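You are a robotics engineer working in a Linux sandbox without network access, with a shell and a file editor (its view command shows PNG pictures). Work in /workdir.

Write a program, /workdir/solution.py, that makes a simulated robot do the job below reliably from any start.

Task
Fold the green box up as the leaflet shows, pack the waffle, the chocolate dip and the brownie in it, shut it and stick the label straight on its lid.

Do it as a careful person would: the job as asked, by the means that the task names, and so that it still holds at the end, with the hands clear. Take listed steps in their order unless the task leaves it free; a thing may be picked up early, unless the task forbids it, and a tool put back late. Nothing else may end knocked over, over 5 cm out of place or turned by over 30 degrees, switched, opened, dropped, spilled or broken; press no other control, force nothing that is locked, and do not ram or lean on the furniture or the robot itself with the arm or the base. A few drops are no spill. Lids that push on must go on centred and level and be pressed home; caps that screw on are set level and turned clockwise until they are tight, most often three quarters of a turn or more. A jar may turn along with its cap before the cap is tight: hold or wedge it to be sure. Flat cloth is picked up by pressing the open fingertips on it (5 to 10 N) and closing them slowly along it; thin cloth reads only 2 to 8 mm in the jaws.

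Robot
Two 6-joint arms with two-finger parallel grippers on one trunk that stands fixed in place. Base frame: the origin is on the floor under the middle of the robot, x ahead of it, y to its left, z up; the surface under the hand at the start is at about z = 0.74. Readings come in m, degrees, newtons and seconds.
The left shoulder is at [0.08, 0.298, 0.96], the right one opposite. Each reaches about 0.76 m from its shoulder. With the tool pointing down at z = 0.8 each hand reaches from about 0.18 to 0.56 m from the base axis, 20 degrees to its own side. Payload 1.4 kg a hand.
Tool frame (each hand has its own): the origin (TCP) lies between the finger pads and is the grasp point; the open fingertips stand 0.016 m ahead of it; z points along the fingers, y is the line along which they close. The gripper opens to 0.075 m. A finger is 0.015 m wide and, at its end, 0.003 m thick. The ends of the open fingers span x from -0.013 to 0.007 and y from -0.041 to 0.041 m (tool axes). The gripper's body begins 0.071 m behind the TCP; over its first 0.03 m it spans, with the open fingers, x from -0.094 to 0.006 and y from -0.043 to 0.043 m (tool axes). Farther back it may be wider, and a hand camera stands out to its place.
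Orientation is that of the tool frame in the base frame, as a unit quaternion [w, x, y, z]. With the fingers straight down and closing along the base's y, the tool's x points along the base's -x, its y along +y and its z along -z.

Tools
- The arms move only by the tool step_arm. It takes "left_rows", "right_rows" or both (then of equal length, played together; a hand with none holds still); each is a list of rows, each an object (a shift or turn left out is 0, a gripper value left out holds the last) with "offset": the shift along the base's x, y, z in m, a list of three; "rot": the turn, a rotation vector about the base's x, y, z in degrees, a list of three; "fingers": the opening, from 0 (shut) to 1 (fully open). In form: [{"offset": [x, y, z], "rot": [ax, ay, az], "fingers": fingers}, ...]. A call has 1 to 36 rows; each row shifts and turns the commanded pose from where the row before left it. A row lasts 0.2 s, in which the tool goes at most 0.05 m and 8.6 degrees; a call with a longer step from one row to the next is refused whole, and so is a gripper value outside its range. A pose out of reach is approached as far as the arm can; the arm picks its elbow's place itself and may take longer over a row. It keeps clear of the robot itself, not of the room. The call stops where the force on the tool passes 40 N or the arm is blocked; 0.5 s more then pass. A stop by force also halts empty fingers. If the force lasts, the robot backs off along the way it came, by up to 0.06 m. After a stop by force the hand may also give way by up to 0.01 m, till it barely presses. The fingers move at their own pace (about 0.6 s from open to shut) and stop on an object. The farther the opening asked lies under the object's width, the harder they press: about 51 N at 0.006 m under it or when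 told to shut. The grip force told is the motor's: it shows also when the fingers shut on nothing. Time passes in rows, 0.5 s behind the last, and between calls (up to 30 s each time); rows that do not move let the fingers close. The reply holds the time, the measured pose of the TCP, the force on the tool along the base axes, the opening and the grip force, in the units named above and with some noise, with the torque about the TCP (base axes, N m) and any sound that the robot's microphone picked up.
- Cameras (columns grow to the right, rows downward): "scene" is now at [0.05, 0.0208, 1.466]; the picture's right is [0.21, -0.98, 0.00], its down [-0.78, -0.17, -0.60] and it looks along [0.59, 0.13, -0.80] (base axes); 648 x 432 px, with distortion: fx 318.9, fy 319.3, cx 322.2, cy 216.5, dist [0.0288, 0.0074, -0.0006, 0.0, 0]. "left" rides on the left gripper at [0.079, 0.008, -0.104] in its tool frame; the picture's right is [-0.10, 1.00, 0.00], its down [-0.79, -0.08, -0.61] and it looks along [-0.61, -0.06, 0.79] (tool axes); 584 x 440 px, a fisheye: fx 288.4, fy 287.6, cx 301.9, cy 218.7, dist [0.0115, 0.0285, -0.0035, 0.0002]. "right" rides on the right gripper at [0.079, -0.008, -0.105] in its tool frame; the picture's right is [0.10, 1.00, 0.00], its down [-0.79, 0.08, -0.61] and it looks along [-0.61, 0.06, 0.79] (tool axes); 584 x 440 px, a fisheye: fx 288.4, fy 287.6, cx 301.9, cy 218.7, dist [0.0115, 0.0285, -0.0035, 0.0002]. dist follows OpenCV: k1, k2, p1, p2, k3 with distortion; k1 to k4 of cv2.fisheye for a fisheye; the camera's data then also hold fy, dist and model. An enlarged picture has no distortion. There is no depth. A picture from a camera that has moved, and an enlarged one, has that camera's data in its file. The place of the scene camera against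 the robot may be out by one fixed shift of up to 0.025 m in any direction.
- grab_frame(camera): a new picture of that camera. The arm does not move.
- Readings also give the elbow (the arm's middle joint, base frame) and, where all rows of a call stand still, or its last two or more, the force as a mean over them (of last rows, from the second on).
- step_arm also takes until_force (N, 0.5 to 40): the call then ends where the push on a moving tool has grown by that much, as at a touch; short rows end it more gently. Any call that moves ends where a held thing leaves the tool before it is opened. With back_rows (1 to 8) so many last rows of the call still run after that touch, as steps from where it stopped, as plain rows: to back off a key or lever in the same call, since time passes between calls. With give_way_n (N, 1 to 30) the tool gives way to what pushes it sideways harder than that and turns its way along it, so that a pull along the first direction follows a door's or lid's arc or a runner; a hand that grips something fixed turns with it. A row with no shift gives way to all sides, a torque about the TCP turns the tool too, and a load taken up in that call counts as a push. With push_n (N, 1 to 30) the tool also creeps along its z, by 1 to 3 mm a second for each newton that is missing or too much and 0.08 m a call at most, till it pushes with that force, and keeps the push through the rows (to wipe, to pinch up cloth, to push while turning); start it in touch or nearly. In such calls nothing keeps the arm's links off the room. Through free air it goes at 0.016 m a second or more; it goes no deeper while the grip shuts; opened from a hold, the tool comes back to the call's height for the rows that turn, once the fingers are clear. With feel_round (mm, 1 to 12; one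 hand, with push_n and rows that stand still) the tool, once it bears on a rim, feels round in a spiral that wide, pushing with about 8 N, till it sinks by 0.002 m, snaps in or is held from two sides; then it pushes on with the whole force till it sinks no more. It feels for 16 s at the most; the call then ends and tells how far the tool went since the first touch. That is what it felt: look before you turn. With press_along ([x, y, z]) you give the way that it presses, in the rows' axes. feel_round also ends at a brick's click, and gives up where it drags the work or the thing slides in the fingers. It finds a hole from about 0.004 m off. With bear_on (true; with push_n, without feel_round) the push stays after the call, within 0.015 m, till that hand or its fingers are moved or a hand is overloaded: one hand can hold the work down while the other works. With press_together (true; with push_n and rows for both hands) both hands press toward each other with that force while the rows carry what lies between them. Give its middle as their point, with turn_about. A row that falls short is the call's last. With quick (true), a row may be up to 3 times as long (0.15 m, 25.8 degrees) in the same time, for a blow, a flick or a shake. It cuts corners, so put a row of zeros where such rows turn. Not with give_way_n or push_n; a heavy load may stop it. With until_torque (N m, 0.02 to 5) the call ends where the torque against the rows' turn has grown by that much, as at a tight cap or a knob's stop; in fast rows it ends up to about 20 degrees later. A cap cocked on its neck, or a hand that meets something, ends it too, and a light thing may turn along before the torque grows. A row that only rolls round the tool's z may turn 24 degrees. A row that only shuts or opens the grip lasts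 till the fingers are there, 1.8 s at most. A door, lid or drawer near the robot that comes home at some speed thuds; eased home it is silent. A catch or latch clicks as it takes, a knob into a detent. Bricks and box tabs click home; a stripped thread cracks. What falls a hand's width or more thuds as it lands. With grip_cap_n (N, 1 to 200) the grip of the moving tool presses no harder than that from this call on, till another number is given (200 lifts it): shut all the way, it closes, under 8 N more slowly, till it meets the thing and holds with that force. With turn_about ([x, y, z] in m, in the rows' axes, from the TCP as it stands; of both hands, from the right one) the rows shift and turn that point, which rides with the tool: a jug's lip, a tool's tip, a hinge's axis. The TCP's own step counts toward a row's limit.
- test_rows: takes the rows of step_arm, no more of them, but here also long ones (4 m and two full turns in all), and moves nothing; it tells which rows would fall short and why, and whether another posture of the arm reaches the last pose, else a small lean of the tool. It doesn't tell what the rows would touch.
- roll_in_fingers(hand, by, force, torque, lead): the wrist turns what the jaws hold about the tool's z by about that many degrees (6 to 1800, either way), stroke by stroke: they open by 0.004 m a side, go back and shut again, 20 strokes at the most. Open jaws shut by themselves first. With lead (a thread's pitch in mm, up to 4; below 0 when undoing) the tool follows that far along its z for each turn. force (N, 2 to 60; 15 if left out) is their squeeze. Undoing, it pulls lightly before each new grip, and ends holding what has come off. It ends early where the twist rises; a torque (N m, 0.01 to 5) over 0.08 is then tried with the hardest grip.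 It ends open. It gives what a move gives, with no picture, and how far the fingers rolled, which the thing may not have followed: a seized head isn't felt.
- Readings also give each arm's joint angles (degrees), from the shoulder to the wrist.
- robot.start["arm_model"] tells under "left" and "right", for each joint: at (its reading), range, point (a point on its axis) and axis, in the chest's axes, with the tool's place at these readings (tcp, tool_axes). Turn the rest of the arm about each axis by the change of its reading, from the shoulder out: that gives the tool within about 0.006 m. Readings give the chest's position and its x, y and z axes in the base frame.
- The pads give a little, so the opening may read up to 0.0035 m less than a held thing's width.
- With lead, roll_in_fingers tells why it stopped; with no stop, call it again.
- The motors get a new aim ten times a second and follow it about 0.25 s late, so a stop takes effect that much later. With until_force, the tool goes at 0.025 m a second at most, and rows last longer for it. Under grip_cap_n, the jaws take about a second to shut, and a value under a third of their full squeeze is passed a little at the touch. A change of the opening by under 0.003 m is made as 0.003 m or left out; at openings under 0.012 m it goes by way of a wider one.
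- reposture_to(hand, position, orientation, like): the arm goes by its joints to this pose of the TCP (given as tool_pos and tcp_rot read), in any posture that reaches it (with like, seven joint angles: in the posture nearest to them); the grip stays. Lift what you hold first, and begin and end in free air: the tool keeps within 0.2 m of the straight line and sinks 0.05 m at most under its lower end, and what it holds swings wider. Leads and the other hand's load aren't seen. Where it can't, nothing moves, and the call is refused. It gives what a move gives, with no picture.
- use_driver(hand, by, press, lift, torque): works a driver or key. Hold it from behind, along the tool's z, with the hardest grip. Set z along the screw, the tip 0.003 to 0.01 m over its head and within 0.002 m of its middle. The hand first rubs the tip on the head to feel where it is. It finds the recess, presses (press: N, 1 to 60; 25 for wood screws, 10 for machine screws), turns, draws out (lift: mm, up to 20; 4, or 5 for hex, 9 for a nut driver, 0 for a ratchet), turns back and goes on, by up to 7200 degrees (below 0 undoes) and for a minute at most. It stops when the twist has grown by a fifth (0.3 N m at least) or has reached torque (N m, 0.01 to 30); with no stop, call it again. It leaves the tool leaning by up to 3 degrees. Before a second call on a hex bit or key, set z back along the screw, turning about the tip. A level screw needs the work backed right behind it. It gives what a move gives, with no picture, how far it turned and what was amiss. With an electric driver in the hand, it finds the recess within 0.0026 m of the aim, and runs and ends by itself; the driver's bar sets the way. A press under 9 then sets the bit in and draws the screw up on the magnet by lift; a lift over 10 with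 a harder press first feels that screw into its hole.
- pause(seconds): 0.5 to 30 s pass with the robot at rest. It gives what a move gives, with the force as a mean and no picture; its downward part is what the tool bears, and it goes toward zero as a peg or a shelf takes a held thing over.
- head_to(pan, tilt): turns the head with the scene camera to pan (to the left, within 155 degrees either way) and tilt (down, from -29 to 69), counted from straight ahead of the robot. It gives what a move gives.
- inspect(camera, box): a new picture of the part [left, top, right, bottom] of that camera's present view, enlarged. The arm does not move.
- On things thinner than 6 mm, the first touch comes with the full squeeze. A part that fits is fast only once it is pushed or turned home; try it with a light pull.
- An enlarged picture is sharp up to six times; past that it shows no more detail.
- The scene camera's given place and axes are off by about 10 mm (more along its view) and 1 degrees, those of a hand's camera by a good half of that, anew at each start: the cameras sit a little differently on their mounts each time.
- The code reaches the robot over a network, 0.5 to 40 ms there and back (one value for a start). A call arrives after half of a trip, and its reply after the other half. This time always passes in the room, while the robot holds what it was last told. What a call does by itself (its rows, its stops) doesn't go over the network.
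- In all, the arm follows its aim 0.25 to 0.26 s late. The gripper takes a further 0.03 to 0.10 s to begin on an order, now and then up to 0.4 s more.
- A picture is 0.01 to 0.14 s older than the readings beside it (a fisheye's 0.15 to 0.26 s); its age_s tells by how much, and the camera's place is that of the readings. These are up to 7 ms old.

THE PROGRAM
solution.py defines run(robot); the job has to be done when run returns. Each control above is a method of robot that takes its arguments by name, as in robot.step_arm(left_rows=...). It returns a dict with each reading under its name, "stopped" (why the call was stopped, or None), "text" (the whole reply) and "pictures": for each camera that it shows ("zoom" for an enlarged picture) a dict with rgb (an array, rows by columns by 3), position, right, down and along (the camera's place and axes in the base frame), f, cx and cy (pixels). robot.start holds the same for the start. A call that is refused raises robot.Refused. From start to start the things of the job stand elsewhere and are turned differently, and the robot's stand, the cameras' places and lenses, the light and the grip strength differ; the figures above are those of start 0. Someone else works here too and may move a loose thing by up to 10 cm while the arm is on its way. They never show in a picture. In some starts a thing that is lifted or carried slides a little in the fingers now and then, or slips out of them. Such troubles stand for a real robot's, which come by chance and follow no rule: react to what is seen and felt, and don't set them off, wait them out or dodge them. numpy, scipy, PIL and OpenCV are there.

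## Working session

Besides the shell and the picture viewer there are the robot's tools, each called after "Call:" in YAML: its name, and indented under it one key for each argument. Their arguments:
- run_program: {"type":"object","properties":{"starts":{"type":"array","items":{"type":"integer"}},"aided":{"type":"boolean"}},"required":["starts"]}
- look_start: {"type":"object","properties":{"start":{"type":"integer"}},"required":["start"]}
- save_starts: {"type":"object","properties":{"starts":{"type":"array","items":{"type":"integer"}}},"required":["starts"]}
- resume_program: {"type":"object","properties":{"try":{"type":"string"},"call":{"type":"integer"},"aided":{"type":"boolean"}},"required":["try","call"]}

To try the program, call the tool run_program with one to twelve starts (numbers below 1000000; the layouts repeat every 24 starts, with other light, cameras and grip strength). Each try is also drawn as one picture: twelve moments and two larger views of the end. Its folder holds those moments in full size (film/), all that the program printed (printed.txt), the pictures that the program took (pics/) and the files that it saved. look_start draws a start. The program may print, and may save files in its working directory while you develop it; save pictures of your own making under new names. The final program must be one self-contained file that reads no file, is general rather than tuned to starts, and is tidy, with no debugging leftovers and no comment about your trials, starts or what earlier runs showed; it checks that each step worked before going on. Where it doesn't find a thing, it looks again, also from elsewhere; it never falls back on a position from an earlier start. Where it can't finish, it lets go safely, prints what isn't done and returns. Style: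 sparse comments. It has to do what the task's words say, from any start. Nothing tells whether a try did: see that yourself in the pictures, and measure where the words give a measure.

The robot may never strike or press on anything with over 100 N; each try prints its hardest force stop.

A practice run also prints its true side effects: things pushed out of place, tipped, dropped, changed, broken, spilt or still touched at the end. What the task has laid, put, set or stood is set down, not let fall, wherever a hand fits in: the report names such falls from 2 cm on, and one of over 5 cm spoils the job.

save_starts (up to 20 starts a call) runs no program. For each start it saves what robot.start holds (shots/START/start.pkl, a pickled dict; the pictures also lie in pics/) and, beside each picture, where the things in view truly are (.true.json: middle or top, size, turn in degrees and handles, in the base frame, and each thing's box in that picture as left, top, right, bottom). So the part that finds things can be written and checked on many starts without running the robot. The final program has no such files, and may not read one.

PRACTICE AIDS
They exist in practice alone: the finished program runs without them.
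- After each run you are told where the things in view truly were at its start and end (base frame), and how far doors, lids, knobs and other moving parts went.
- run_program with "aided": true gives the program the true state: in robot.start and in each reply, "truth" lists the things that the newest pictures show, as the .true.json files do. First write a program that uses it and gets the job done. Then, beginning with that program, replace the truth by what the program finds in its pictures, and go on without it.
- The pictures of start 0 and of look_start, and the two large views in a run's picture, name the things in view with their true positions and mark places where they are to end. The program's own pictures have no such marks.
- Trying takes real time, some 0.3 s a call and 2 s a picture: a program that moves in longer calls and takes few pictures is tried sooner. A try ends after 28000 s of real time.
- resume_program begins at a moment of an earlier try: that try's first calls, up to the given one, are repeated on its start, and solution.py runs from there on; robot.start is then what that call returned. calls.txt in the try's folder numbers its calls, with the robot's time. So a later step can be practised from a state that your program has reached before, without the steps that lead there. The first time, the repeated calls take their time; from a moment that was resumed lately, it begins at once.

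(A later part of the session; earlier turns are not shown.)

Call:
run_program:
  starts: [123,115,116,117,131,108,109,110,111,126,143,128]
  aided: true

```text
start 123: the program ran to its end; ended at 813 s after 516 calls; force stops 0; side effects: none; picture: runs/088_start123/film.png
truly, at the start (base frame, m): green box middle [0.322, 0.001, 0.741], turned -81.0 degrees; waffle middle [0.607, 0.261, 0.749], turned -84.0 degrees; green box inside top [0.326, 0.002, 0.743], turned -81.0 degrees; chocolate dip middle [0.375, 0.326, 0.748], turned -84.0 degrees; brownie middle [0.274, 0.312, 0.748], turned 22.0 degrees; label middle [0.316, -0.376, 0.815], turned -101.0 degrees; green box left wall top middle [0.295, 0.174, 0.741], turned to 0.0 degrees (shut 90.0, open 0.0); green box left outer wall middle [0.301, 0.137, 0.741], turned to 0.0 degrees (shut 90.0, open 0.0); green box left inner wall middle [0.289, 0.21, 0.741], turned to 0.0 degrees (shut 90.0, open 0.0); green box front wall middle [0.228, -0.014, 0.741], turned to 0.0 degrees (shut 90.0, open 0.0); green box left front ear middle [0.209, 0.112, 0.741], turned to -0.0 degrees (shut 90.0, open 0.0); green box left back ear middle [0.395, 0.142, 0.741], turned to 0.0 degrees (shut 90.0, open 0.0); green box right front ear middle [0.249, -0.139, 0.741], turned to -0.0 degrees (shut 90.0, open 0.0); green box right outer wall middle [0.344, -0.134, 0.741], turned to 0.0 degrees (shut 90.0, open 0.0); green box back wall middle [0.417, 0.016, 0.741], turned to -0.0 degrees (shut 90.0, open 0.0); green box right wall top middle [0.35, -0.171, 0.741], turned to 0.0 degrees (shut 90.0, open 0.0)
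truly, at the end (base frame, m): green box middle [0.399, 0.131, 0.741], turned -77.0 degrees; waffle middle [0.569, 0.327, 0.749], turned -79.0 degrees; green box inside top [0.403, 0.132, 0.743], turned -77.0 degrees; chocolate dip middle [0.423, 0.411, 0.748], turned -85.0 degrees; brownie middle [0.274, 0.312, 0.748], turned 22.0 degrees; label middle [0.316, -0.376, 0.815], turned -101.0 degrees; label feeder middle [0.354, -0.383, 0.777], turned -101.0 degrees; green box left inner wall middle [0.358, 0.312, 0.807], turned to 2.8 degrees (shut 90.0, open 0.0); green box left wall top middle [0.363, 0.293, 0.775], turned to 28.9 degrees (shut 90.0, open 0.0); green box left lid wing middle [0.437, 0.26, 0.87], turned to 0.0 degrees (shut 90.0, open 0.0); green box left outer wall middle [0.37, 0.262, 0.757], turned to 27.1 degrees (shut 90.0, open 0.0); green box left front ear middle [0.343, 0.223, 0.775], turned to 84.9 degrees (shut 90.0, open 0.0); green box left back ear middle [0.412, 0.234, 0.775], turned to 95.3 degrees (shut 90.0, open 0.0); green box tuck flap middle [0.467, 0.147, 0.96], turned to -1.1 degrees (shut 90.0, open 0.0); green box lid middle [0.463, 0.146, 0.869], turned to -0.1 degrees (shut 90.0, open 0.0); green box front wall middle [0.338, 0.118, 0.775], turned to 88.1 degrees (shut 90.0, open 0.0)
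truly, parts that move: green box left wall top turns from 90 (shut) to 0 (open) degrees: 0 at the start, -0.2 to 59.9 on the way, 28.9 at the end; green box left outer wall turns from 90 (shut) to 0 (open) degrees: 0 at the start, -0.1 to 67.3 on the way, 27.1 at the end; green box left inner wall turns from 90 (shut) to 0 (open) degrees: 0 at the start, 0 to 15.2 on the way, 2.8 at the end; green box front wall turns from 90 (shut) to 0 (open) degrees: 0 at the start, 0 to 162.1 on the way, 88.1 at the end; green box left front ear turns from 90 (shut) to 0 (open) degrees: -0 at the start, -78.9 to 172 on the way, 84.9 at the end; green box left back ear turns from 90 (shut) to 0 (open) degrees: 0 at the start, 0 to 172 on the way, 95.3 at the end; green box right front ear turns from 90 (shut) to 0 (open) degrees: -0 at the start, -78.9 to 172 on the way, 89.5 at the end; green box right outer wall turns from 90 (shut) to 0 (open) degrees: 0 at the start, 0 to 90.6 on the way, 89.6 at the end

start 115: the program ran to its end; ended at 1217 s after 779 calls; force stops 0; side effects: none; picture: runs/088_start115/film.png
truly, at the start (base frame, m): green box middle [0.455, -0.081, 0.741], turned -119.0 degrees; waffle middle [0.627, 0.272, 0.749], turned 133.0 degrees; green box inside top [0.458, -0.083, 0.743], turned -119.0 degrees; chocolate dip middle [0.495, 0.284, 0.748], turned 61.0 degrees; brownie middle [0.396, 0.412, 0.748], turned 42.0 degrees; label middle [0.522, -0.446, 0.815], turned -98.0 degrees; green box right inner wall middle [0.353, -0.266, 0.741], turned to 0.0 degrees (shut 90.0, open 0.0); green box right wall top middle [0.37, -0.234, 0.741], turned to 0.0 degrees (shut 90.0, open 0.0); label feeder middle [0.56, -0.452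, 0.777], turned -98.0 degrees; green box right outer wall middle [0.389, -0.201, 0.741], turned to 0.0 degrees (shut 90.0, open 0.0); green box right back ear middle [0.476, -0.238, 0.741], turned to 0.0 degrees (shut 90.0, open 0.0); green box right front ear middle [0.311, -0.147, 0.741], turned to -0.0 degrees (shut 90.0, open 0.0); green box right lid wing middle [0.565, -0.276, 0.741], turned to 0.0 degrees (shut 90.0, open 0.0)
truly, at the end (base frame, m): brownie middle [0.422, 0.064, 0.751], turned 96.0 degrees; label middle [0.448, 0.008, 0.809], turned -86.0 degrees; label feeder middle [0.56, -0.452, 0.777], turned -98.0 degrees; green box left wall top middle [0.437, 0.131, 0.81], turned to 88.5 degrees (shut 90.0, open 0.0); green box left outer wall middle [0.437, 0.135, 0.776], turned to 89.6 degrees (shut 90.0, open 0.0)
truly, parts that move: green box right inner wall turns from 90 (shut) to 0 (open) degrees: 0 at the start, 0 to 109.5 on the way, 92.4 at the end; green box right wall top turns from 90 (shut) to 0 (open) degrees: 0 at the start, -0.1 to 99.2 on the way, 87 at the end; green box right outer wall turns from 90 (shut) to 0 (open) degrees: 0 at the start, 0 to 90.5 on the way, 89.6 at the end; green box right back ear turns from 90 (shut) to 0 (open) degrees: 0 at the start, 0 to 172 on the way, 89.6 at the end; green box right front ear turns from 90 (shut) to 0 (open) degrees: -0 at the start, -78.9 to 172 on the way, 89.5 at the end; green box right lid wing turns from 90 (shut) to 0 (open) degrees: 0 at the start, -1.9 to 167.6 on the way, 89.1 at the end; green box front wall turns from 90 (shut) to 0 (open) degrees: 0 at the start, 0 to 162.1 on the way, 89.3 at the end; green box left front ear turns from 90 (shut) to 0 (open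) degrees: -0 at the start, -78.9 to 172 on the way, 89.5 at the end

start 116: the program ran to its end; ended at 1173 s after 721 calls; force stops 0; side effects: none; picture: runs/088_start116/film.png
truly, at the start (base frame, m): green box middle [0.415, 0.036, 0.741], turned -92.0 degrees; waffle middle [0.603, 0.291, 0.749], turned -44.0 degrees; green box inside top [0.419, 0.036, 0.743], turned -92.0 degrees; chocolate dip middle [0.418, 0.469, 0.748], turned -27.0 degrees; brownie middle [0.407, 0.344, 0.748], turned 55.0 degrees; label middle [0.425, -0.359, 0.815], turned -114.0 degrees; green box right front ear middle [0.316, -0.088, 0.741], turned to -0.0 degrees (shut 90.0, open 0.0); green box front wall middle [0.319, 0.04, 0.741], turned to 0.0 degrees (shut 90.0, open 0.0); green box left front ear middle [0.325, 0.167, 0.741], turned to -0.0 degrees (shut 90.0, open 0.0); green box left wall top middle [0.421, 0.211, 0.741], turned to 0.0 degrees (shut 90.0, open 0.0); green box left outer wall middle [0.42, 0.174, 0.741], turned to 0.0 degrees (shut 90.0, open 0.0); green box left inner wall middle [0.423, 0.248, 0.741], turned to 0.0 degrees (shut 90.0, open 0.0); green box right outer wall middle [0.409, -0.101, 0.741], turned to 0.0 degrees (shut 90.0, open 0.0); green box right wall top middle [0.408, -0.139, 0.741], turned to 0.0 degrees (shut 90.0, open 0.0); green box right inner wall middle [0.407, -0.175, 0.741], turned to 0.0 degrees (shut 90.0, open 0.0); green box left back ear middle [0.514, 0.16, 0.741], turned to 0.0 degrees (shut 90.0, open 0.0)
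truly, at the end (base frame, m): brownie middle [0.406, 0.066, 0.751], turned 91.0 degrees; label middle [0.434, 0.006, 0.809], turned -89.0 degrees; label feeder middle [0.459, -0.375, 0.777], turned -114.0 degrees; green box left wall top middle [0.423, 0.132, 0.81], turned to 85.6 degrees (shut 90.0, open 0.0); green box left outer wall middle [0.423, 0.135, 0.776], turned to 89.6 degrees (shut 90.0, open 0.0); green box left inner wall middle [0.423, 0.128, 0.777], turned to 93.8 degrees (shut 90.0, open 0.0); green box left lid wing middle [0.424, 0.124, 0.782], turned to 89.1 degrees (shut 90.0, open 0.0)
truly, parts that move: green box right front ear turns from 90 (shut) to 0 (open) degrees: -0 at the start, -78.9 to 172 on the way, 89.5 at the end; green box front wall turns from 90 (shut) to 0 (open) degrees: 0 at the start, 0 to 162.1 on the way, 89.2 at the end; green box left front ear turns from 90 (shut) to 0 (open) degrees: -0 at the start, -78.9 to 172 on the way, 89.5 at the end; green box left wall top turns from 90 (shut) to 0 (open) degrees: 0 at the start, -0.3 to 99.4 on the way, 85.6 at the end; green box left outer wall turns from 90 (shut) to 0 (open) degrees: 0 at the start, -1.1 to 90.5 on the way, 89.6 at the end; green box left inner wall turns from 90 (shut) to 0 (open) degrees: 0 at the start, 0 to 116.6 on the way, 93.8 at the end; green box right outer wall turns from 90 (shut) to 0 (open) degrees: 0 at the start, 0 to 90.8 on the way, 89.6 at the end; green box right wall top turns from 90 (shut) to 0 (open) degrees: 0 at the start, -0.1 to 98.9 on the way, 87 at the end

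start 117: the program ran to its end; ended at 1313 s after 790 calls; force stops 0; side effects: none; picture: runs/088_start117/film.png
truly, at the start (base frame, m): green box middle [0.441, -0.03, 0.741], turned -90.0 degrees; waffle middle [0.589, 0.225, 0.749], turned 52.0 degrees; green box inside top [0.445, -0.03, 0.743], turned -90.0 degrees; chocolate dip middle [0.644, 0.346, 0.748], turned 47.0 degrees; brownie middle [0.511, 0.361, 0.748], turned 21.0 degrees; label middle [0.632, -0.367, 0.815], turned -75.0 degrees; green box front wall middle [0.346, -0.03, 0.741], turned to 0.0 degrees (shut 90.0, open 0.0); green box right front ear middle [0.347, -0.157, 0.741], turned to -0.0 degrees (shut 90.0, open 0.0); green box left front ear middle [0.347, 0.098, 0.741], turned to -0.0 degrees (shut 90.0, open 0.0); green box right outer wall middle [0.441, -0.167, 0.741], turned to 0.0 degrees (shut 90.0, open 0.0); green box right wall top middle [0.441, -0.205, 0.741], turned to 0.0 degrees (shut 90.0, open 0.0); green box right inner wall middle [0.441, -0.241, 0.741], turned to 0.0 degrees (shut 90.0, open 0.0); green box left outer wall middle [0.441, 0.108, 0.741], turned to 0.0 degrees (shut 90.0, open 0.0); green box back wall middle [0.537, -0.03, 0.741], turned to -0.0 degrees (shut 90.0, open 0.0); green box left wall top middle [0.441, 0.145, 0.741], turned to 0.0 degrees (shut 90.0, open 0.0); green box right back ear middle [0.536, -0.157, 0.741], turned to 0.0 degrees (shut 90.0, open 0.0)
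truly, at the end (base frame, m): green box middle [0.493, 0.016, 0.741], turned -94.0 degrees; waffle middle [0.521, 0.023, 0.752], turned -93.0 degrees; green box inside top [0.497, 0.016, 0.743], turned -94.0 degrees; chocolate dip middle [0.462, -0.031, 0.751], turned 40.0 degrees; brownie middle [0.471, 0.053, 0.751], turned -93.0 degrees; label middle [0.632, -0.367, 0.815], turned -75.0 degrees
truly, parts that move: green box front wall turns from 90 (shut) to 0 (open) degrees: 0 at the start, 0 to 162 on the way, 90.3 at the end; green box right front ear turns from 90 (shut) to 0 (open) degrees: -0 at the start, -78.9 to 172 on the way, 89.6 at the end; green box left front ear turns from 90 (shut) to 0 (open) degrees: -0 at the start, -78.9 to 172 on the way, 89.6 at the end; green box right outer wall turns from 90 (shut) to 0 (open) degrees: 0 at the start, 0 to 90.5 on the way, 89.6 at the end; green box right wall top turns from 90 (shut) to 0 (open) degrees: 0 at the start, 0 to 99.5 on the way, 87.8 at the end; green box right inner wall turns from 90 (shut) to 0 (open) degrees: 0 at the start, -1.3 to 110.4 on the way, 91.6 at the end; green box left outer wall turns from 90 (shut) to 0 (open) degrees: 0 at the start, -1.1 to 90.5 on the way, 89.7 at the end; green box back wall turns from 90 (shut) to 0 (open) degrees: -0 at the start, -0 to 92.2 on the way, 91.1 at the end

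start 131: the program ran to its end; ended at 1498 s after 934 calls; force stops 0; side effects: none; picture: runs/088_start131/film.png
truly, at the start (base frame, m): green box middle [0.448, -0.016, 0.741], turned -63.0 degrees; waffle middle [0.581, 0.381, 0.749], turned -44.0 degrees; green box inside top [0.452, -0.014, 0.743], turned -63.0 degrees; chocolate dip middle [0.414, 0.352, 0.748], turned -133.0 degrees; brownie middle [0.294, 0.272, 0.748], turned -159.0 degrees; label middle [0.438, -0.421, 0.815], turned -57.0 degrees; green box left inner wall middle [0.353, 0.173, 0.741], turned to 0.0 degrees (shut 90.0, open 0.0); green box left wall top middle [0.37, 0.141, 0.741], turned to 0.0 degrees (shut 90.0, open 0.0); green box front wall middle [0.363, -0.058, 0.741], turned to 0.0 degrees (shut 90.0, open 0.0); green box left outer wall middle [0.387, 0.107, 0.741], turned to 0.0 degrees (shut 90.0, open 0.0); green box right front ear middle [0.421, -0.172, 0.741], turned to -0.0 degrees (shut 90.0, open 0.0); green box left back ear middle [0.475, 0.14, 0.741], turned to 0.0 degrees (shut 90.0, open 0.0); green box left front ear middle [0.307, 0.056, 0.741], turned to -0.0 degrees (shut 90.0, open 0.0); green box right outer wall middle [0.51, -0.139, 0.741], turned to 0.0 degrees (shut 90.0, open 0.0); green box right wall top middle [0.527, -0.172, 0.741], turned to 0.0 degrees (shut 90.0, open 0.0); green box left lid wing middle [0.565, 0.174, 0.741], turned to 0.0 degrees (shut 90.0, open 0.0)
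truly, at the end (base frame, m): brownie middle [0.444, 0.054, 0.751], turned -91.0 degrees; label middle [0.47, 0.007, 0.809], turned -91.0 degrees; label feeder middle [0.47, -0.4, 0.777], turned -57.0 degrees
truly, parts that move: green box left inner wall turns from 90 (shut) to 0 (open) degrees: 0 at the start, 0 to 117.2 on the way, 93.4 at the end; green box left wall top turns from 90 (shut) to 0 (open) degrees: 0 at the start, -0.2 to 99.2 on the way, 86 at the end; green box front wall turns from 90 (shut) to 0 (open) degrees: 0 at the start, 0 to 162 on the way, 89.2 at the end; green box left outer wall turns from 90 (shut) to 0 (open) degrees: 0 at the start, -0.1 to 90.5 on the way, 89.6 at the end; green box right front ear turns from 90 (shut) to 0 (open) degrees: -0 at the start, -78.9 to 172 on the way, 89.5 at the end; green box left back ear turns from 90 (shut) to 0 (open) degrees: 0 at the start, 0 to 172 on the way, 89.5 at the end; green box left front ear turns from 90 (shut) to 0 (open) degrees: -0 at the start, -78.9 to 172 on the way, 89.5 at the end; green box right outer wall turns from 90 (shut) to 0 (open) degrees: 0 at the start, 0 to 90.7 on the way, 89.6 at the end

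start 108: the program ran to its end; ended at 1357 s after 847 calls; force stops 0; side effects: none; picture: runs/088_start108/film.png
truly, at the start (base frame, m): green box middle [0.416, -0.099, 0.741], turned -109.0 degrees; waffle middle [0.456, 0.343, 0.749], turned 160.0 degrees; green box inside top [0.419, -0.101, 0.743], turned -109.0 degrees; chocolate dip middle [0.369, 0.178, 0.748], turned 71.0 degrees; brownie middle [0.471, 0.228, 0.748], turned -139.0 degrees; label middle [0.6, -0.385, 0.815], turned -108.0 degrees; green box front wall middle [0.325, -0.069, 0.741], turned to 0.0 degrees (shut 90.0, open 0.0); green box right front ear middle [0.286, -0.19, 0.741], turned to -0.0 degrees (shut 90.0, open 0.0); green box left front ear middle [0.367, 0.052, 0.741], turned to -0.0 degrees (shut 90.0, open 0.0); green box right outer wall middle [0.372, -0.229, 0.741], turned to 0.0 degrees (shut 90.0, open 0.0); green box right wall top middle [0.36, -0.265, 0.741], turned to 0.0 degrees (shut 90.0, open 0.0); green box right inner wall middle [0.348, -0.3, 0.741], turned to 0.0 degrees (shut 90.0, open 0.0); green box left wall top middle [0.472, 0.066, 0.741], turned to 0.0 degrees (shut 90.0, open 0.0); green box left inner wall middle [0.484, 0.101, 0.741], turned to 0.0 degrees (shut 90.0, open 0.0); green box left outer wall middle [0.46, 0.031, 0.741], turned to 0.0 degrees (shut 90.0, open 0.0); green box right back ear middle [0.464, -0.25, 0.741], turned to 0.0 degrees (shut 90.0, open 0.0)
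truly, at the end (base frame, m): brownie middle [0.412, 0.044, 0.751], turned -94.0 degrees; label middle [0.434, -0.014, 0.809], turned -93.0 degrees
truly, parts that move: green box front wall turns from 90 (shut) to 0 (open) degrees: 0 at the start, 0 to 162.1 on the way, 89.2 at the end; green box right front ear turns from 90 (shut) to 0 (open) degrees: -0 at the start, -78.9 to 172 on the way, 89.5 at the end; green box left front ear turns from 90 (shut) to 0 (open) degrees: -0 at the start, -78.9 to 172 on the way, 89.5 at the end; green box right outer wall turns from 90 (shut) to 0 (open) degrees: 0 at the start, 0 to 90.6 on the way, 89.6 at the end; green box right wall top turns from 90 (shut) to 0 (open) degrees: 0 at the start, 0 to 99.1 on the way, 87.9 at the end; green box right inner wall turns from 90 (shut) to 0 (open) degrees: 0 at the start, 0 to 109 on the way, 91.5 at the end; green box left wall top turns from 90 (shut) to 0 (open) degrees: 0 at the start, -0.2 to 99.2 on the way, 88.8 at the end; green box left inner wall turns from 90 (shut) to 0 (open) degrees: 0 at the start, 0 to 108.6 on the way, 90.5 at the end

start 109: the program ran to its end; ended at 1561 s after 992 calls; force stops 0; side effects: none; picture: runs/088_start109/film.png
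truly, at the start (base frame, m): green box middle [0.551, 0.025, 0.741], turned 59.0 degrees; waffle middle [0.537, 0.402, 0.749], turned -91.0 degrees; green box inside top [0.547, 0.027, 0.743], turned 59.0 degrees; chocolate dip middle [0.41, 0.321, 0.748], turned 25.0 degrees; brownie middle [0.736, 0.359, 0.748], turned -4.0 degrees; label middle [0.44, -0.296, 0.815], turned -92.0 degrees; label feeder middle [0.478, -0.297, 0.777], turned -92.0 degrees; green box left inner wall middle [0.441, -0.156, 0.741], turned to 0.0 degrees (shut 90.0, open 0.0); green box left wall top middle [0.46, -0.125, 0.741], turned to 0.0 degrees (shut 90.0, open 0.0); green box left outer wall middle [0.479, -0.093, 0.741], turned to 0.0 degrees (shut 90.0, open 0.0); green box left front ear middle [0.565, -0.133, 0.741], turned to -0.0 degrees (shut 90.0, open 0.0); green box right lid wing middle [0.449, 0.223, 0.741], turned to 0.0 degrees (shut 90.0, open 0.0); green box left back ear middle [0.404, -0.036, 0.741], turned to 0.0 degrees (shut 90.0, open 0.0)
truly, at the end (base frame, m): label middle [0.444, -0.008, 0.809], turned -92.0 degrees; label feeder middle [0.478, -0.297, 0.777], turned -92.0 degrees; green box left wall top middle [0.441, 0.112, 0.81], turned to 86.2 degrees (shut 90.0, open 0.0)
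truly, parts that move: green box left inner wall turns from 90 (shut) to 0 (open) degrees: 0 at the start, 0 to 110.5 on the way, 93.1 at the end; green box left wall top turns from 90 (shut) to 0 (open) degrees: 0 at the start, -0.1 to 99.4 on the way, 86.2 at the end; green box left outer wall turns from 90 (shut) to 0 (open) degrees: 0 at the start, 0 to 90.4 on the way, 89.6 at the end; green box left front ear turns from 90 (shut) to 0 (open) degrees: -0 at the start, -78.9 to 172 on the way, 89.5 at the end; green box right lid wing turns from 90 (shut) to 0 (open) degrees: 0 at the start, -1.5 to 166.7 on the way, 89.8 at the end; green box left back ear turns from 90 (shut) to 0 (open) degrees: 0 at the start, 0 to 172 on the way, 89.5 at the end; green box tuck flap turns from 90 (shut) to 0 (open) degrees: -0 at the start, -0 to 127.7 on the way, 88.5 at the end; green box left lid wing turns from 90 (shut) to 0 (open) degrees: 0 at the start, -1.5 to 167 on the way, 89.1 at the end

start 110: the program ran to its end; ended at 1028 s after 605 calls; force stops 1, the hardest at 40 N; side effects: none; picture: runs/088_start110/film.png
truly, at the start (base frame, m): green box middle [0.504, -0.05, 0.741], turned 31.0 degrees; waffle middle [0.531, 0.29, 0.749], turned 174.0 degrees; green box inside top [0.502, -0.047, 0.743], turned 31.0 degrees; chocolate dip middle [0.48, 0.394, 0.748], turned -39.0 degrees; brownie middle [0.372, 0.419, 0.748], turned 159.0 degrees; label middle [0.413, -0.37, 0.815], turned -90.0 degrees; label feeder middle [0.451, -0.37, 0.777], turned -90.0 degrees; green box left inner wall middle [0.323, -0.159, 0.741], turned to 0.0 degrees (shut 90.0, open 0.0); green box left front ear middle [0.443, -0.197, 0.741],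 turned to -0.0 degrees (shut 90.0, open 0.0); green box left wall top middle [0.354, -0.14, 0.741], turned to 0.0 degrees (shut 90.0, open 0.0); green box left outer wall middle [0.386, -0.121, 0.741], turned to 0.0 degrees (shut 90.0, open 0.0)
truly, at the end (base frame, m): green box middle [0.435, 0.051, 0.741], turned -92.0 degrees; waffle middle [0.488, 0.472, 0.749], turned 173.0 degrees; green box inside top [0.439, 0.051, 0.743], turned -92.0 degrees; chocolate dip middle [0.48, 0.394, 0.748], turned -39.0 degrees; brownie middle [0.372, 0.419, 0.748], turned 159.0 degrees; label middle [0.413, -0.37, 0.815], turned -90.0 degrees; label feeder middle [0.451, -0.37, 0.777], turned -90.0 degrees; green box left inner wall middle [0.441, 0.234, 0.811], turned to 1.1 degrees (shut 90.0, open 0.0); green box left wall top middle [0.441, 0.215, 0.78], turned to 26.1 degrees (shut 90.0, open 0.0); green box left front ear middle [0.402, 0.152, 0.776], turned to 91.2 degrees (shut 90.0, open 0.0); green box left outer wall middle [0.44, 0.184, 0.759], turned to 31.1 degrees (shut 90.0, open 0.0)
truly, parts that move: green box left inner wall turns from 90 (shut) to 0 (open) degrees: 0 at the start, 0 to 14.9 on the way, 1.1 at the end; green box left front ear turns from 90 (shut) to 0 (open) degrees: -0 at the start, -78.9 to 172 on the way, 91.2 at the end; green box left wall top turns from 90 (shut) to 0 (open) degrees: 0 at the start, -0.3 to 53.7 on the way, 26.1 at the end; green box left outer wall turns from 90 (shut) to 0 (open) degrees: 0 at the start, -0.9 to 69.9 on the way, 31.1 at the end; green box tuck flap turns from 90 (shut) to 0 (open) degrees: -0 at the start, -0 to 0.1 on the way, 0.1 at the end; green box left back ear turns from 90 (shut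) to 0 (open) degrees: 0 at the start, 0 to 172 on the way, 95.6 at the end; green box back wall turns from 90 (shut) to 0 (open) degrees: -0 at the start, -0 to 92.2 on the way, 40.8 at the end; green box left lid wing turns from 90 (shut) to 0 (open) degrees: 0 at the start, 0 to 0.2 on the way, 0 at the end

start 111: the program ran to its end; ended at 1936 s after 1194 calls; force stops 1, the hardest at 40 N; side effects: none; picture: runs/088_start111/film.png
truly, at the start (base frame, m): green box middle [0.461, -0.039, 0.741], turned -118.0 degrees; waffle middle [0.745, 0.226, 0.749], turned 78.0 degrees; green box inside top [0.465, -0.041, 0.743], turned -118.0 degrees; chocolate dip middle [0.415, 0.287, 0.748], turned -85.0 degrees; brownie middle [0.294, 0.381, 0.748], turned 167.0 degrees; label middle [0.388, -0.398, 0.815], turned -96.0 degrees; label feeder middle [0.425, -0.402, 0.777], turned -96.0 degrees; green box left front ear middle [0.438, 0.118, 0.741], turned to -0.0 degrees (shut 90.0, open 0.0); green box front wall middle [0.377, 0.006, 0.741], turned to 0.0 degrees (shut 90.0, open 0.0); green box left outer wall middle [0.526, 0.083, 0.741], turned to 0.0 degrees (shut 90.0, open 0.0); green box left wall top middle [0.543, 0.116, 0.741], turned to 0.0 degrees (shut 90.0, open 0.0); green box left inner wall middle [0.56, 0.148, 0.741], turned to 0.0 degrees (shut 90.0, open 0.0); green box right inner wall middle [0.363, -0.226, 0.741], turned to 0.0 degrees (shut 90.0, open 0.0); green box right wall top middle [0.38, -0.193, 0.741], turned to 0.0 degrees (shut 90.0, open 0.0); green box right front ear middle [0.319, -0.107, 0.741], turned to -0.0 degrees (shut 90.0, open 0.0); green box left back ear middle [0.604, 0.03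, 0.741], turned to 0.0 degrees (shut 90.0, open 0.0)
truly, at the end (base frame, m): green box middle [0.528, 0.135, 0.741], turned -117.0 degrees; waffle middle [0.56, 0.132, 0.752], turned -117.0 degrees; green box inside top [0.532, 0.133, 0.743], turned -117.0 degrees; chocolate dip middle [0.481, 0.102, 0.751], turned -133.0 degrees; brownie middle [0.522, 0.174, 0.751], turned 64.0 degrees; label middle [0.388, -0.398, 0.815], turned -96.0 degrees; label feeder middle [0.425, -0.402, 0.777], turned -96.0 degrees; green box tuck flap middle [0.476, 0.162, 0.898], turned to -13.0 degrees (shut 90.0, open 0.0); green box left lid wing middle [0.568, 0.219, 0.822], turned to 88.4 degrees (shut 90.0, open 0.0); green box front wall middle [0.473, 0.163, 0.775], turned to 89.8 degrees (shut 90.0, open 0.0); green box left wall top middle [0.574, 0.224, 0.809], turned to 91.5 degrees (shut 90.0, open 0.0)
truly, parts that move: green box left front ear turns from 90 (shut) to 0 (open) degrees: -0 at the start, -78.9 to 172 on the way, 89.5 at the end; green box front wall turns from 90 (shut) to 0 (open) degrees: 0 at the start, 0 to 162 on the way, 89.8 at the end; green box left outer wall turns from 90 (shut) to 0 (open) degrees: 0 at the start, -0.4 to 90.5 on the way, 89.6 at the end; green box left wall top turns from 90 (shut) to 0 (open) degrees: 0 at the start, -0.2 to 99.1 on the way, 91.5 at the end; green box left inner wall turns from 90 (shut) to 0 (open) degrees: 0 at the start, 0 to 110.2 on the way, 87.8 at the end; green box right inner wall turns from 90 (shut) to 0 (open) degrees: 0 at the start, 0 to 112.7 on the way, 96.8 at the end; green box right wall top turns from 90 (shut) to 0 (open) degrees: 0 at the start, 0 to 90.5 on the way, 82.5 at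 the end; green box right front ear turns from 90 (shut) to 0 (open) degrees: -0 at the start, -78.9 to 172 on the way, 89.6 at the end

start 126: the program ran to its end; ended at 688 s after 418 calls; force stops 0; side effects: none; picture: runs/088_start126/film.png
truly, at the start (base frame, m): green box middle [0.464, 0.207, 0.741], turned 160.0 degrees; waffle middle [0.487, 0.477, 0.749], turned 83.0 degrees; green box inside top [0.463, 0.203, 0.743], turned 160.0 degrees; chocolate dip middle [0.34, 0.428, 0.748], turned -86.0 degrees; brownie middle [0.276, 0.526, 0.748], turned -27.0 degrees; label middle [0.31, -0.199, 0.815], turned -95.0 degrees; green box right front ear middle [0.377, 0.339, 0.741], turned to -0.0 degrees (shut 90.0, open 0.0); green box right lid wing middle [0.289, 0.069, 0.741], turned to 0.0 degrees (shut 90.0, open 0.0); green box tuck flap middle [0.368, -0.056, 0.741], turned to -0.0 degrees (shut 90.0, open 0.0); green box right wall top middle [0.3, 0.267, 0.741], turned to 0.0 degrees (shut 90.0, open 0.0); green box right outer wall middle [0.335, 0.254, 0.741], turned to 0.0 degrees (shut 90.0, open 0.0); green box right inner wall middle [0.266, 0.28, 0.741], turned to 0.0 degrees (shut 90.0, open 0.0); green box lid middle [0.399, 0.029, 0.741], turned to -0.0 degrees (shut 90.0, open 0.0); green box front wall middle [0.497, 0.296, 0.741], turned to 0.0 degrees (shut 90.0, open 0.0); label feeder middle [0.348, -0.202, 0.777], turned -95.0 degrees; green box right back ear middle [0.312, 0.162, 0.741], turned to 0.0 degrees (shut 90.0, open 0.0)
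truly, at the end (base frame, m): green box middle [0.425, 0.112, 0.742], turned -88.0 degrees; waffle middle [0.487, 0.477, 0.749], turned 83.0 degrees; green box inside top [0.429, 0.112, 0.743], turned -88.0 degrees; chocolate dip middle [0.34, 0.428, 0.748], turned -86.0 degrees; brownie middle [0.276, 0.526, 0.748], turned -27.0 degrees; label middle [0.31, -0.199, 0.815], turned -95.0 degrees; green box left inner wall middle [0.419, 0.293, 0.812], turned to 3.6 degrees (shut 90.0, open 0.0); green box left wall top middle [0.42, 0.276, 0.779], turned to 27.4 degrees (shut 90.0, open 0.0); label feeder middle [0.348, -0.202, 0.777], turned -95.0 degrees; green box left front ear middle [0.384, 0.21, 0.777], turned to 91.7 degrees (shut 90.0, open 0.0); green box left outer wall middle [0.421, 0.245, 0.759], turned to 30.8 degrees (shut 90.0, open 0.0); green box left back ear middle [0.516, 0.213, 0.769], turned to 93.5 degrees (shut 90.0, open 0.0); green box front wall middle [0.36, 0.11, 0.775], turned to 84.2 degrees (shut 90.0, open 0.0)
truly, parts that move: green box right front ear turns from 90 (shut) to 0 (open) degrees: -0 at the start, -78.9 to 172 on the way, 77.3 at the end; green box right lid wing turns from 90 (shut) to 0 (open) degrees: 0 at the start, 0 to 0.7 on the way, 0.7 at the end; green box tuck flap turns from 90 (shut) to 0 (open) degrees: -0 at the start, -0 to 0.1 on the way, 0 at the end; green box right wall top turns from 90 (shut) to 0 (open) degrees: 0 at the start, -0.2 to 52 on the way, 24.4 at the end; green box right outer wall turns from 90 (shut) to 0 (open) degrees: 0 at the start, 0 to 68.8 on the way, 30.6 at the end; green box right inner wall turns from 90 (shut) to 0 (open) degrees: 0 at the start, 0 to 15.4 on the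 way, 4.3 at the end; green box lid turns from 90 (shut) to 0 (open) degrees: -0 at the start, -0.1 to -0 on the way, 0 at the end; green box front wall turns from 90 (shut) to 0 (open) degrees: 0 at the start, -0.1 to 162.1 on the way, 84.2 at the end

start 143: the program ran to its end; ended at 1540 s after 962 calls; force stops 0; side effects: none; picture: runs/088_start143/film.png
truly, at the start (base frame, m): green box middle [0.541, -0.011, 0.741], turned 115.0 degrees; waffle middle [0.723, 0.314, 0.749], turned 55.0 degrees; green box inside top [0.537, -0.013, 0.743], turned 115.0 degrees; chocolate dip middle [0.428, 0.489, 0.748], turned 120.0 degrees; brownie middle [0.464, 0.333, 0.748], turned 28.0 degrees; label middle [0.384, -0.311, 0.815], turned -74.0 degrees; label feeder middle [0.421, -0.3, 0.777], turned -74.0 degrees; green box left lid wing middle [0.417, -0.197, 0.741], turned to 0.0 degrees (shut 90.0, open 0.0); green box tuck flap middle [0.287, -0.128, 0.741], turned to -0.0 degrees (shut 90.0, open 0.0); green box left back ear middle [0.509, -0.167, 0.741], turned to 0.0 degrees (shut 90.0, open 0.0); green box lid middle [0.369, -0.09, 0.741], turned to -0.0 degrees (shut 90.0, open 0.0)
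truly, at the end (base frame, m): brownie middle [0.425, 0.054, 0.751], turned -88.0 degrees; label middle [0.456, -0.002, 0.809], turned -91.0 degrees; label feeder middle [0.424, -0.305, 0.777], turned -79.0 degrees; green box left wall top middle [0.444, 0.122, 0.81], turned to 80.7 degrees (shut 90.0, open 0.0)
truly, parts that move: green box left lid wing turns from 90 (shut) to 0 (open) degrees: 0 at the start, -1.5 to 166.7 on the way, 89.8 at the end; green box tuck flap turns from 90 (shut) to 0 (open) degrees: -0 at the start, -0 to 124.1 on the way, 88.5 at the end; green box left back ear turns from 90 (shut) to 0 (open) degrees: 0 at the start, 0 to 172 on the way, 89.6 at the end; green box lid turns from 90 (shut) to 0 (open) degrees: -0 at the start, -5.4 to 91.1 on the way, 91.1 at the end; green box right inner wall turns from 90 (shut) to 0 (open) degrees: 0 at the start, 0 to 111.6 on the way, 91.5 at the end; green box back wall turns from 90 (shut) to 0 (open) degrees: -0 at the start, -0.1 to 92.2 on the way, 91.1 at the end; green box right lid wing turns from 90 (shut) to 0 (open) degrees: 0 at the start, -2 to 165.7 on the way, 91.4 at the end; green box right back ear turns from 90 (shut) to 0 (open) degrees: 0 at the start, 0 to 172 on the way, 89.6 at the end

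start 128: the program ran to its end; ended at 1388 s after 846 calls; force stops 0; side effects: none; picture: runs/088_start128/film.png
truly, at the start (base frame, m): green box middle [0.393, -0.035, 0.741], turned -96.0 degrees; waffle middle [0.613, 0.253, 0.749], turned 59.0 degrees; green box inside top [0.397, -0.035, 0.743], turned -96.0 degrees; chocolate dip middle [0.513, 0.387, 0.748], turned 101.0 degrees; brownie middle [0.4, 0.296, 0.748], turned 111.0 degrees; label middle [0.363, -0.458, 0.815], turned -65.0 degrees; green box front wall middle [0.299, -0.024, 0.741], turned to 0.0 degrees (shut 90.0, open 0.0); green box right front ear middle [0.286, -0.151, 0.741], turned to -0.0 degrees (shut 90.0, open 0.0); green box left inner wall middle [0.416, 0.176, 0.741], turned to 0.0 degrees (shut 90.0, open 0.0); green box left wall top middle [0.412, 0.139, 0.741], turned to 0.0 degrees (shut 90.0, open 0.0); green box left front ear middle [0.313, 0.102, 0.741], turned to -0.0 degrees (shut 90.0, open 0.0); green box right outer wall middle [0.379, -0.171, 0.741], turned to 0.0 degrees (shut 90.0, open 0.0); green box left outer wall middle [0.408, 0.102, 0.741], turned to 0.0 degrees (shut 90.0, open 0.0); green box right wall top middle [0.375, -0.208, 0.741], turned to 0.0 degrees (shut 90.0, open 0.0); green box right inner wall middle [0.371, -0.245, 0.741], turned to 0.0 degrees (shut 90.0, open 0.0); green box back wall middle [0.488, -0.045, 0.741], turned to -0.0 degrees (shut 90.0, open 0.0)
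truly, at the end (base frame, m): brownie middle [0.42, 0.056, 0.751], turned 94.0 degrees; label middle [0.451, -0.001, 0.809], turned -88.0 degrees; label feeder middle [0.398, -0.441, 0.777], turned -65.0 degrees; green box left wall top middle [0.435, 0.124, 0.81], turned to 88.0 degrees (shut 90.0, open 0.0)
truly, parts that move: green box front wall turns from 90 (shut) to 0 (open) degrees: 0 at the start, 0 to 162.1 on the way, 89.2 at the end; green box right front ear turns from 90 (shut) to 0 (open) degrees: -0 at the start, -78.9 to 172 on the way, 89.5 at the end; green box left inner wall turns from 90 (shut) to 0 (open) degrees: 0 at the start, 0 to 110.9 on the way, 91.4 at the end; green box left wall top turns from 90 (shut) to 0 (open) degrees: 0 at the start, -0.2 to 99.3 on the way, 88 at the end; green box left front ear turns from 90 (shut) to 0 (open) degrees: -0 at the start, -78.9 to 172 on the way, 89.5 at the end; green box right outer wall turns from 90 (shut) to 0 (open) degrees: 0 at the start, 0 to 90.7 on the way, 89.6 at the end; green box left outer wall turns from 90 (shut) to 0 (open) degrees: 0 at the start, -0.1 to 90.5 on the way, 89.6 at the end; green box right wall top turns from 90 (shut) to 0 (open) degrees: 0 at the start, 0 to 98.5 on the way, 87.9 at the end
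```

```bash
cd /workdir; for s in 123 117 110 111 126 115 116 131 108 109 143 128; do echo "=== $s"; grep -E "TROUBLE|GAVE UP|Traceback|Error|trying|STOPPED|DONE" runs/088_start$s/log.txt | cut -c1-190 | head -16; done
```

```text
=== 123
[449] trying a finger has landed on the wall
[464] trying a finger has landed on the wall
[479] trying a finger has landed on the wall
[494] trying a finger has landed on the wall
[509] trying a finger has landed on the wall
[512] TROUBLE the box can't be held by its side ['persist', 'lock_sides', 'lock_side', 'hold_side']
[516] Traceback (most recent call last):
TypeError: can't multiply sequence by non-int of type 'numpy.bool'
=== 117
[317] STOPPED stopped in row 9 (left hand): the arm was blocked (arm near the other arm); the commanded pose is now the measured one
[317] trying stopped in row 9 (left hand): the arm was blocked (arm near the other arm); the commanded pose is now the measured one
[775] TROUBLE the box can't be made out ['persist', 'shut_lid', 'look']
[782] TROUBLE the box can't be made out ['persist', 'look']
[789] TROUBLE the box can't be made out ['persist', 'look']
[789] GAVE UP the box can't be made out
=== 110
[200] STOPPED stopped in row 6 (right hand): the force on the tool passed its limit at 40 N (the readings are from after the stop); the commanded pose is now the measured one
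[201] trying stopped in row 6 (right hand): the force on the tool passed its limit at 40 N (the readings are from after the stop); the commanded pose is now the measured one
[601] TROUBLE the right side is not locked ['persist', 'lock_sides', 'lock_side']
[605] Traceback (most recent call last):
TypeError: can't multiply sequence by non-int of type 'numpy.bool'
=== 111
[223] STOPPED stopped in row 6 (right hand): the force on the tool passed its limit at 40 N (the readings are from after the stop); the commanded pose is now the measured one
[224] trying stopped in row 6 (right hand): the force on the tool passed its limit at 40 N (the readings are from after the stop); the commanded pose is now the measured one
[891] trying the jaws have not got over the tuck flap
[987] STOPPED stopped in row 2 (right hand): the held thing left the tool; the commanded pose is now the measured one
[994] trying the jaws have not got over the tuck flap
[1096] TROUBLE the lid is not shut ['persist', 'shut_lid']
[1131] TROUBLE the lid is not shut ['persist', 'shut_lid']
[1189] trying the fingertips don't get to the label
[1193] DONE
=== 126
[285] trying the jaws have missed the back ear
[316] STOPPED stopped in row 4 (right hand): the arm was blocked; the commanded pose is now the measured one
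[316] trying stopped in row 4 (right hand): the arm was blocked; the commanded pose is now the measured one
[349] STOPPED stopped in row 4 (right hand): the arm was blocked; the commanded pose is now the measured one
[349] trying stopped in row 4 (right hand): the arm was blocked; the commanded pose is now the measured one
[402] STOPPED stopped in row 4 (right hand): the arm was blocked; the commanded pose is now the measured one
[402] trying stopped in row 4 (right hand): the arm was blocked; the commanded pose is now the measured one
[418] TROUBLE the back wall is not up ['persist', 'lock_sides', 'stand_back_wall']
[418] Traceback (most recent call last):
TypeError: can't multiply sequence by non-int of type 'numpy.bool'
=== 115
[778] DONE
=== 116
[720] DONE
=== 131
[353] STOPPED stopped in row 2 (left hand): the held thing left the tool; the commanded pose is now the measured one
[716] trying the jaws have not got over the tuck flap
[720] STOPPED stopped in row 18 (right hand): the arm was blocked; the commanded pose is now the measured one
[789] trying the jaws have not got over the tuck flap
[933] DONE
=== 108
[358] trying the jaws have missed the back ear
[760] STOPPED stopped in row 1 (right hand): the held thing left the tool; the commanded pose is now the measured one
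[846] DONE
=== 109
[438] trying the jaws have missed the back ear
[854] trying the jaws don't get to the label
[873] trying the jaws don't get to the label
[923] trying the arms can't follow a path
[991] DONE
=== 143
[799] STOPPED stopped in row 2 (right hand): the held thing left the tool; the commanded pose is now the measured one
[961] DONE
=== 128
[727] STOPPED stopped in row 2 (left hand): the held thing left the tool; the commanded pose is now the measured one
[845] DONE
```

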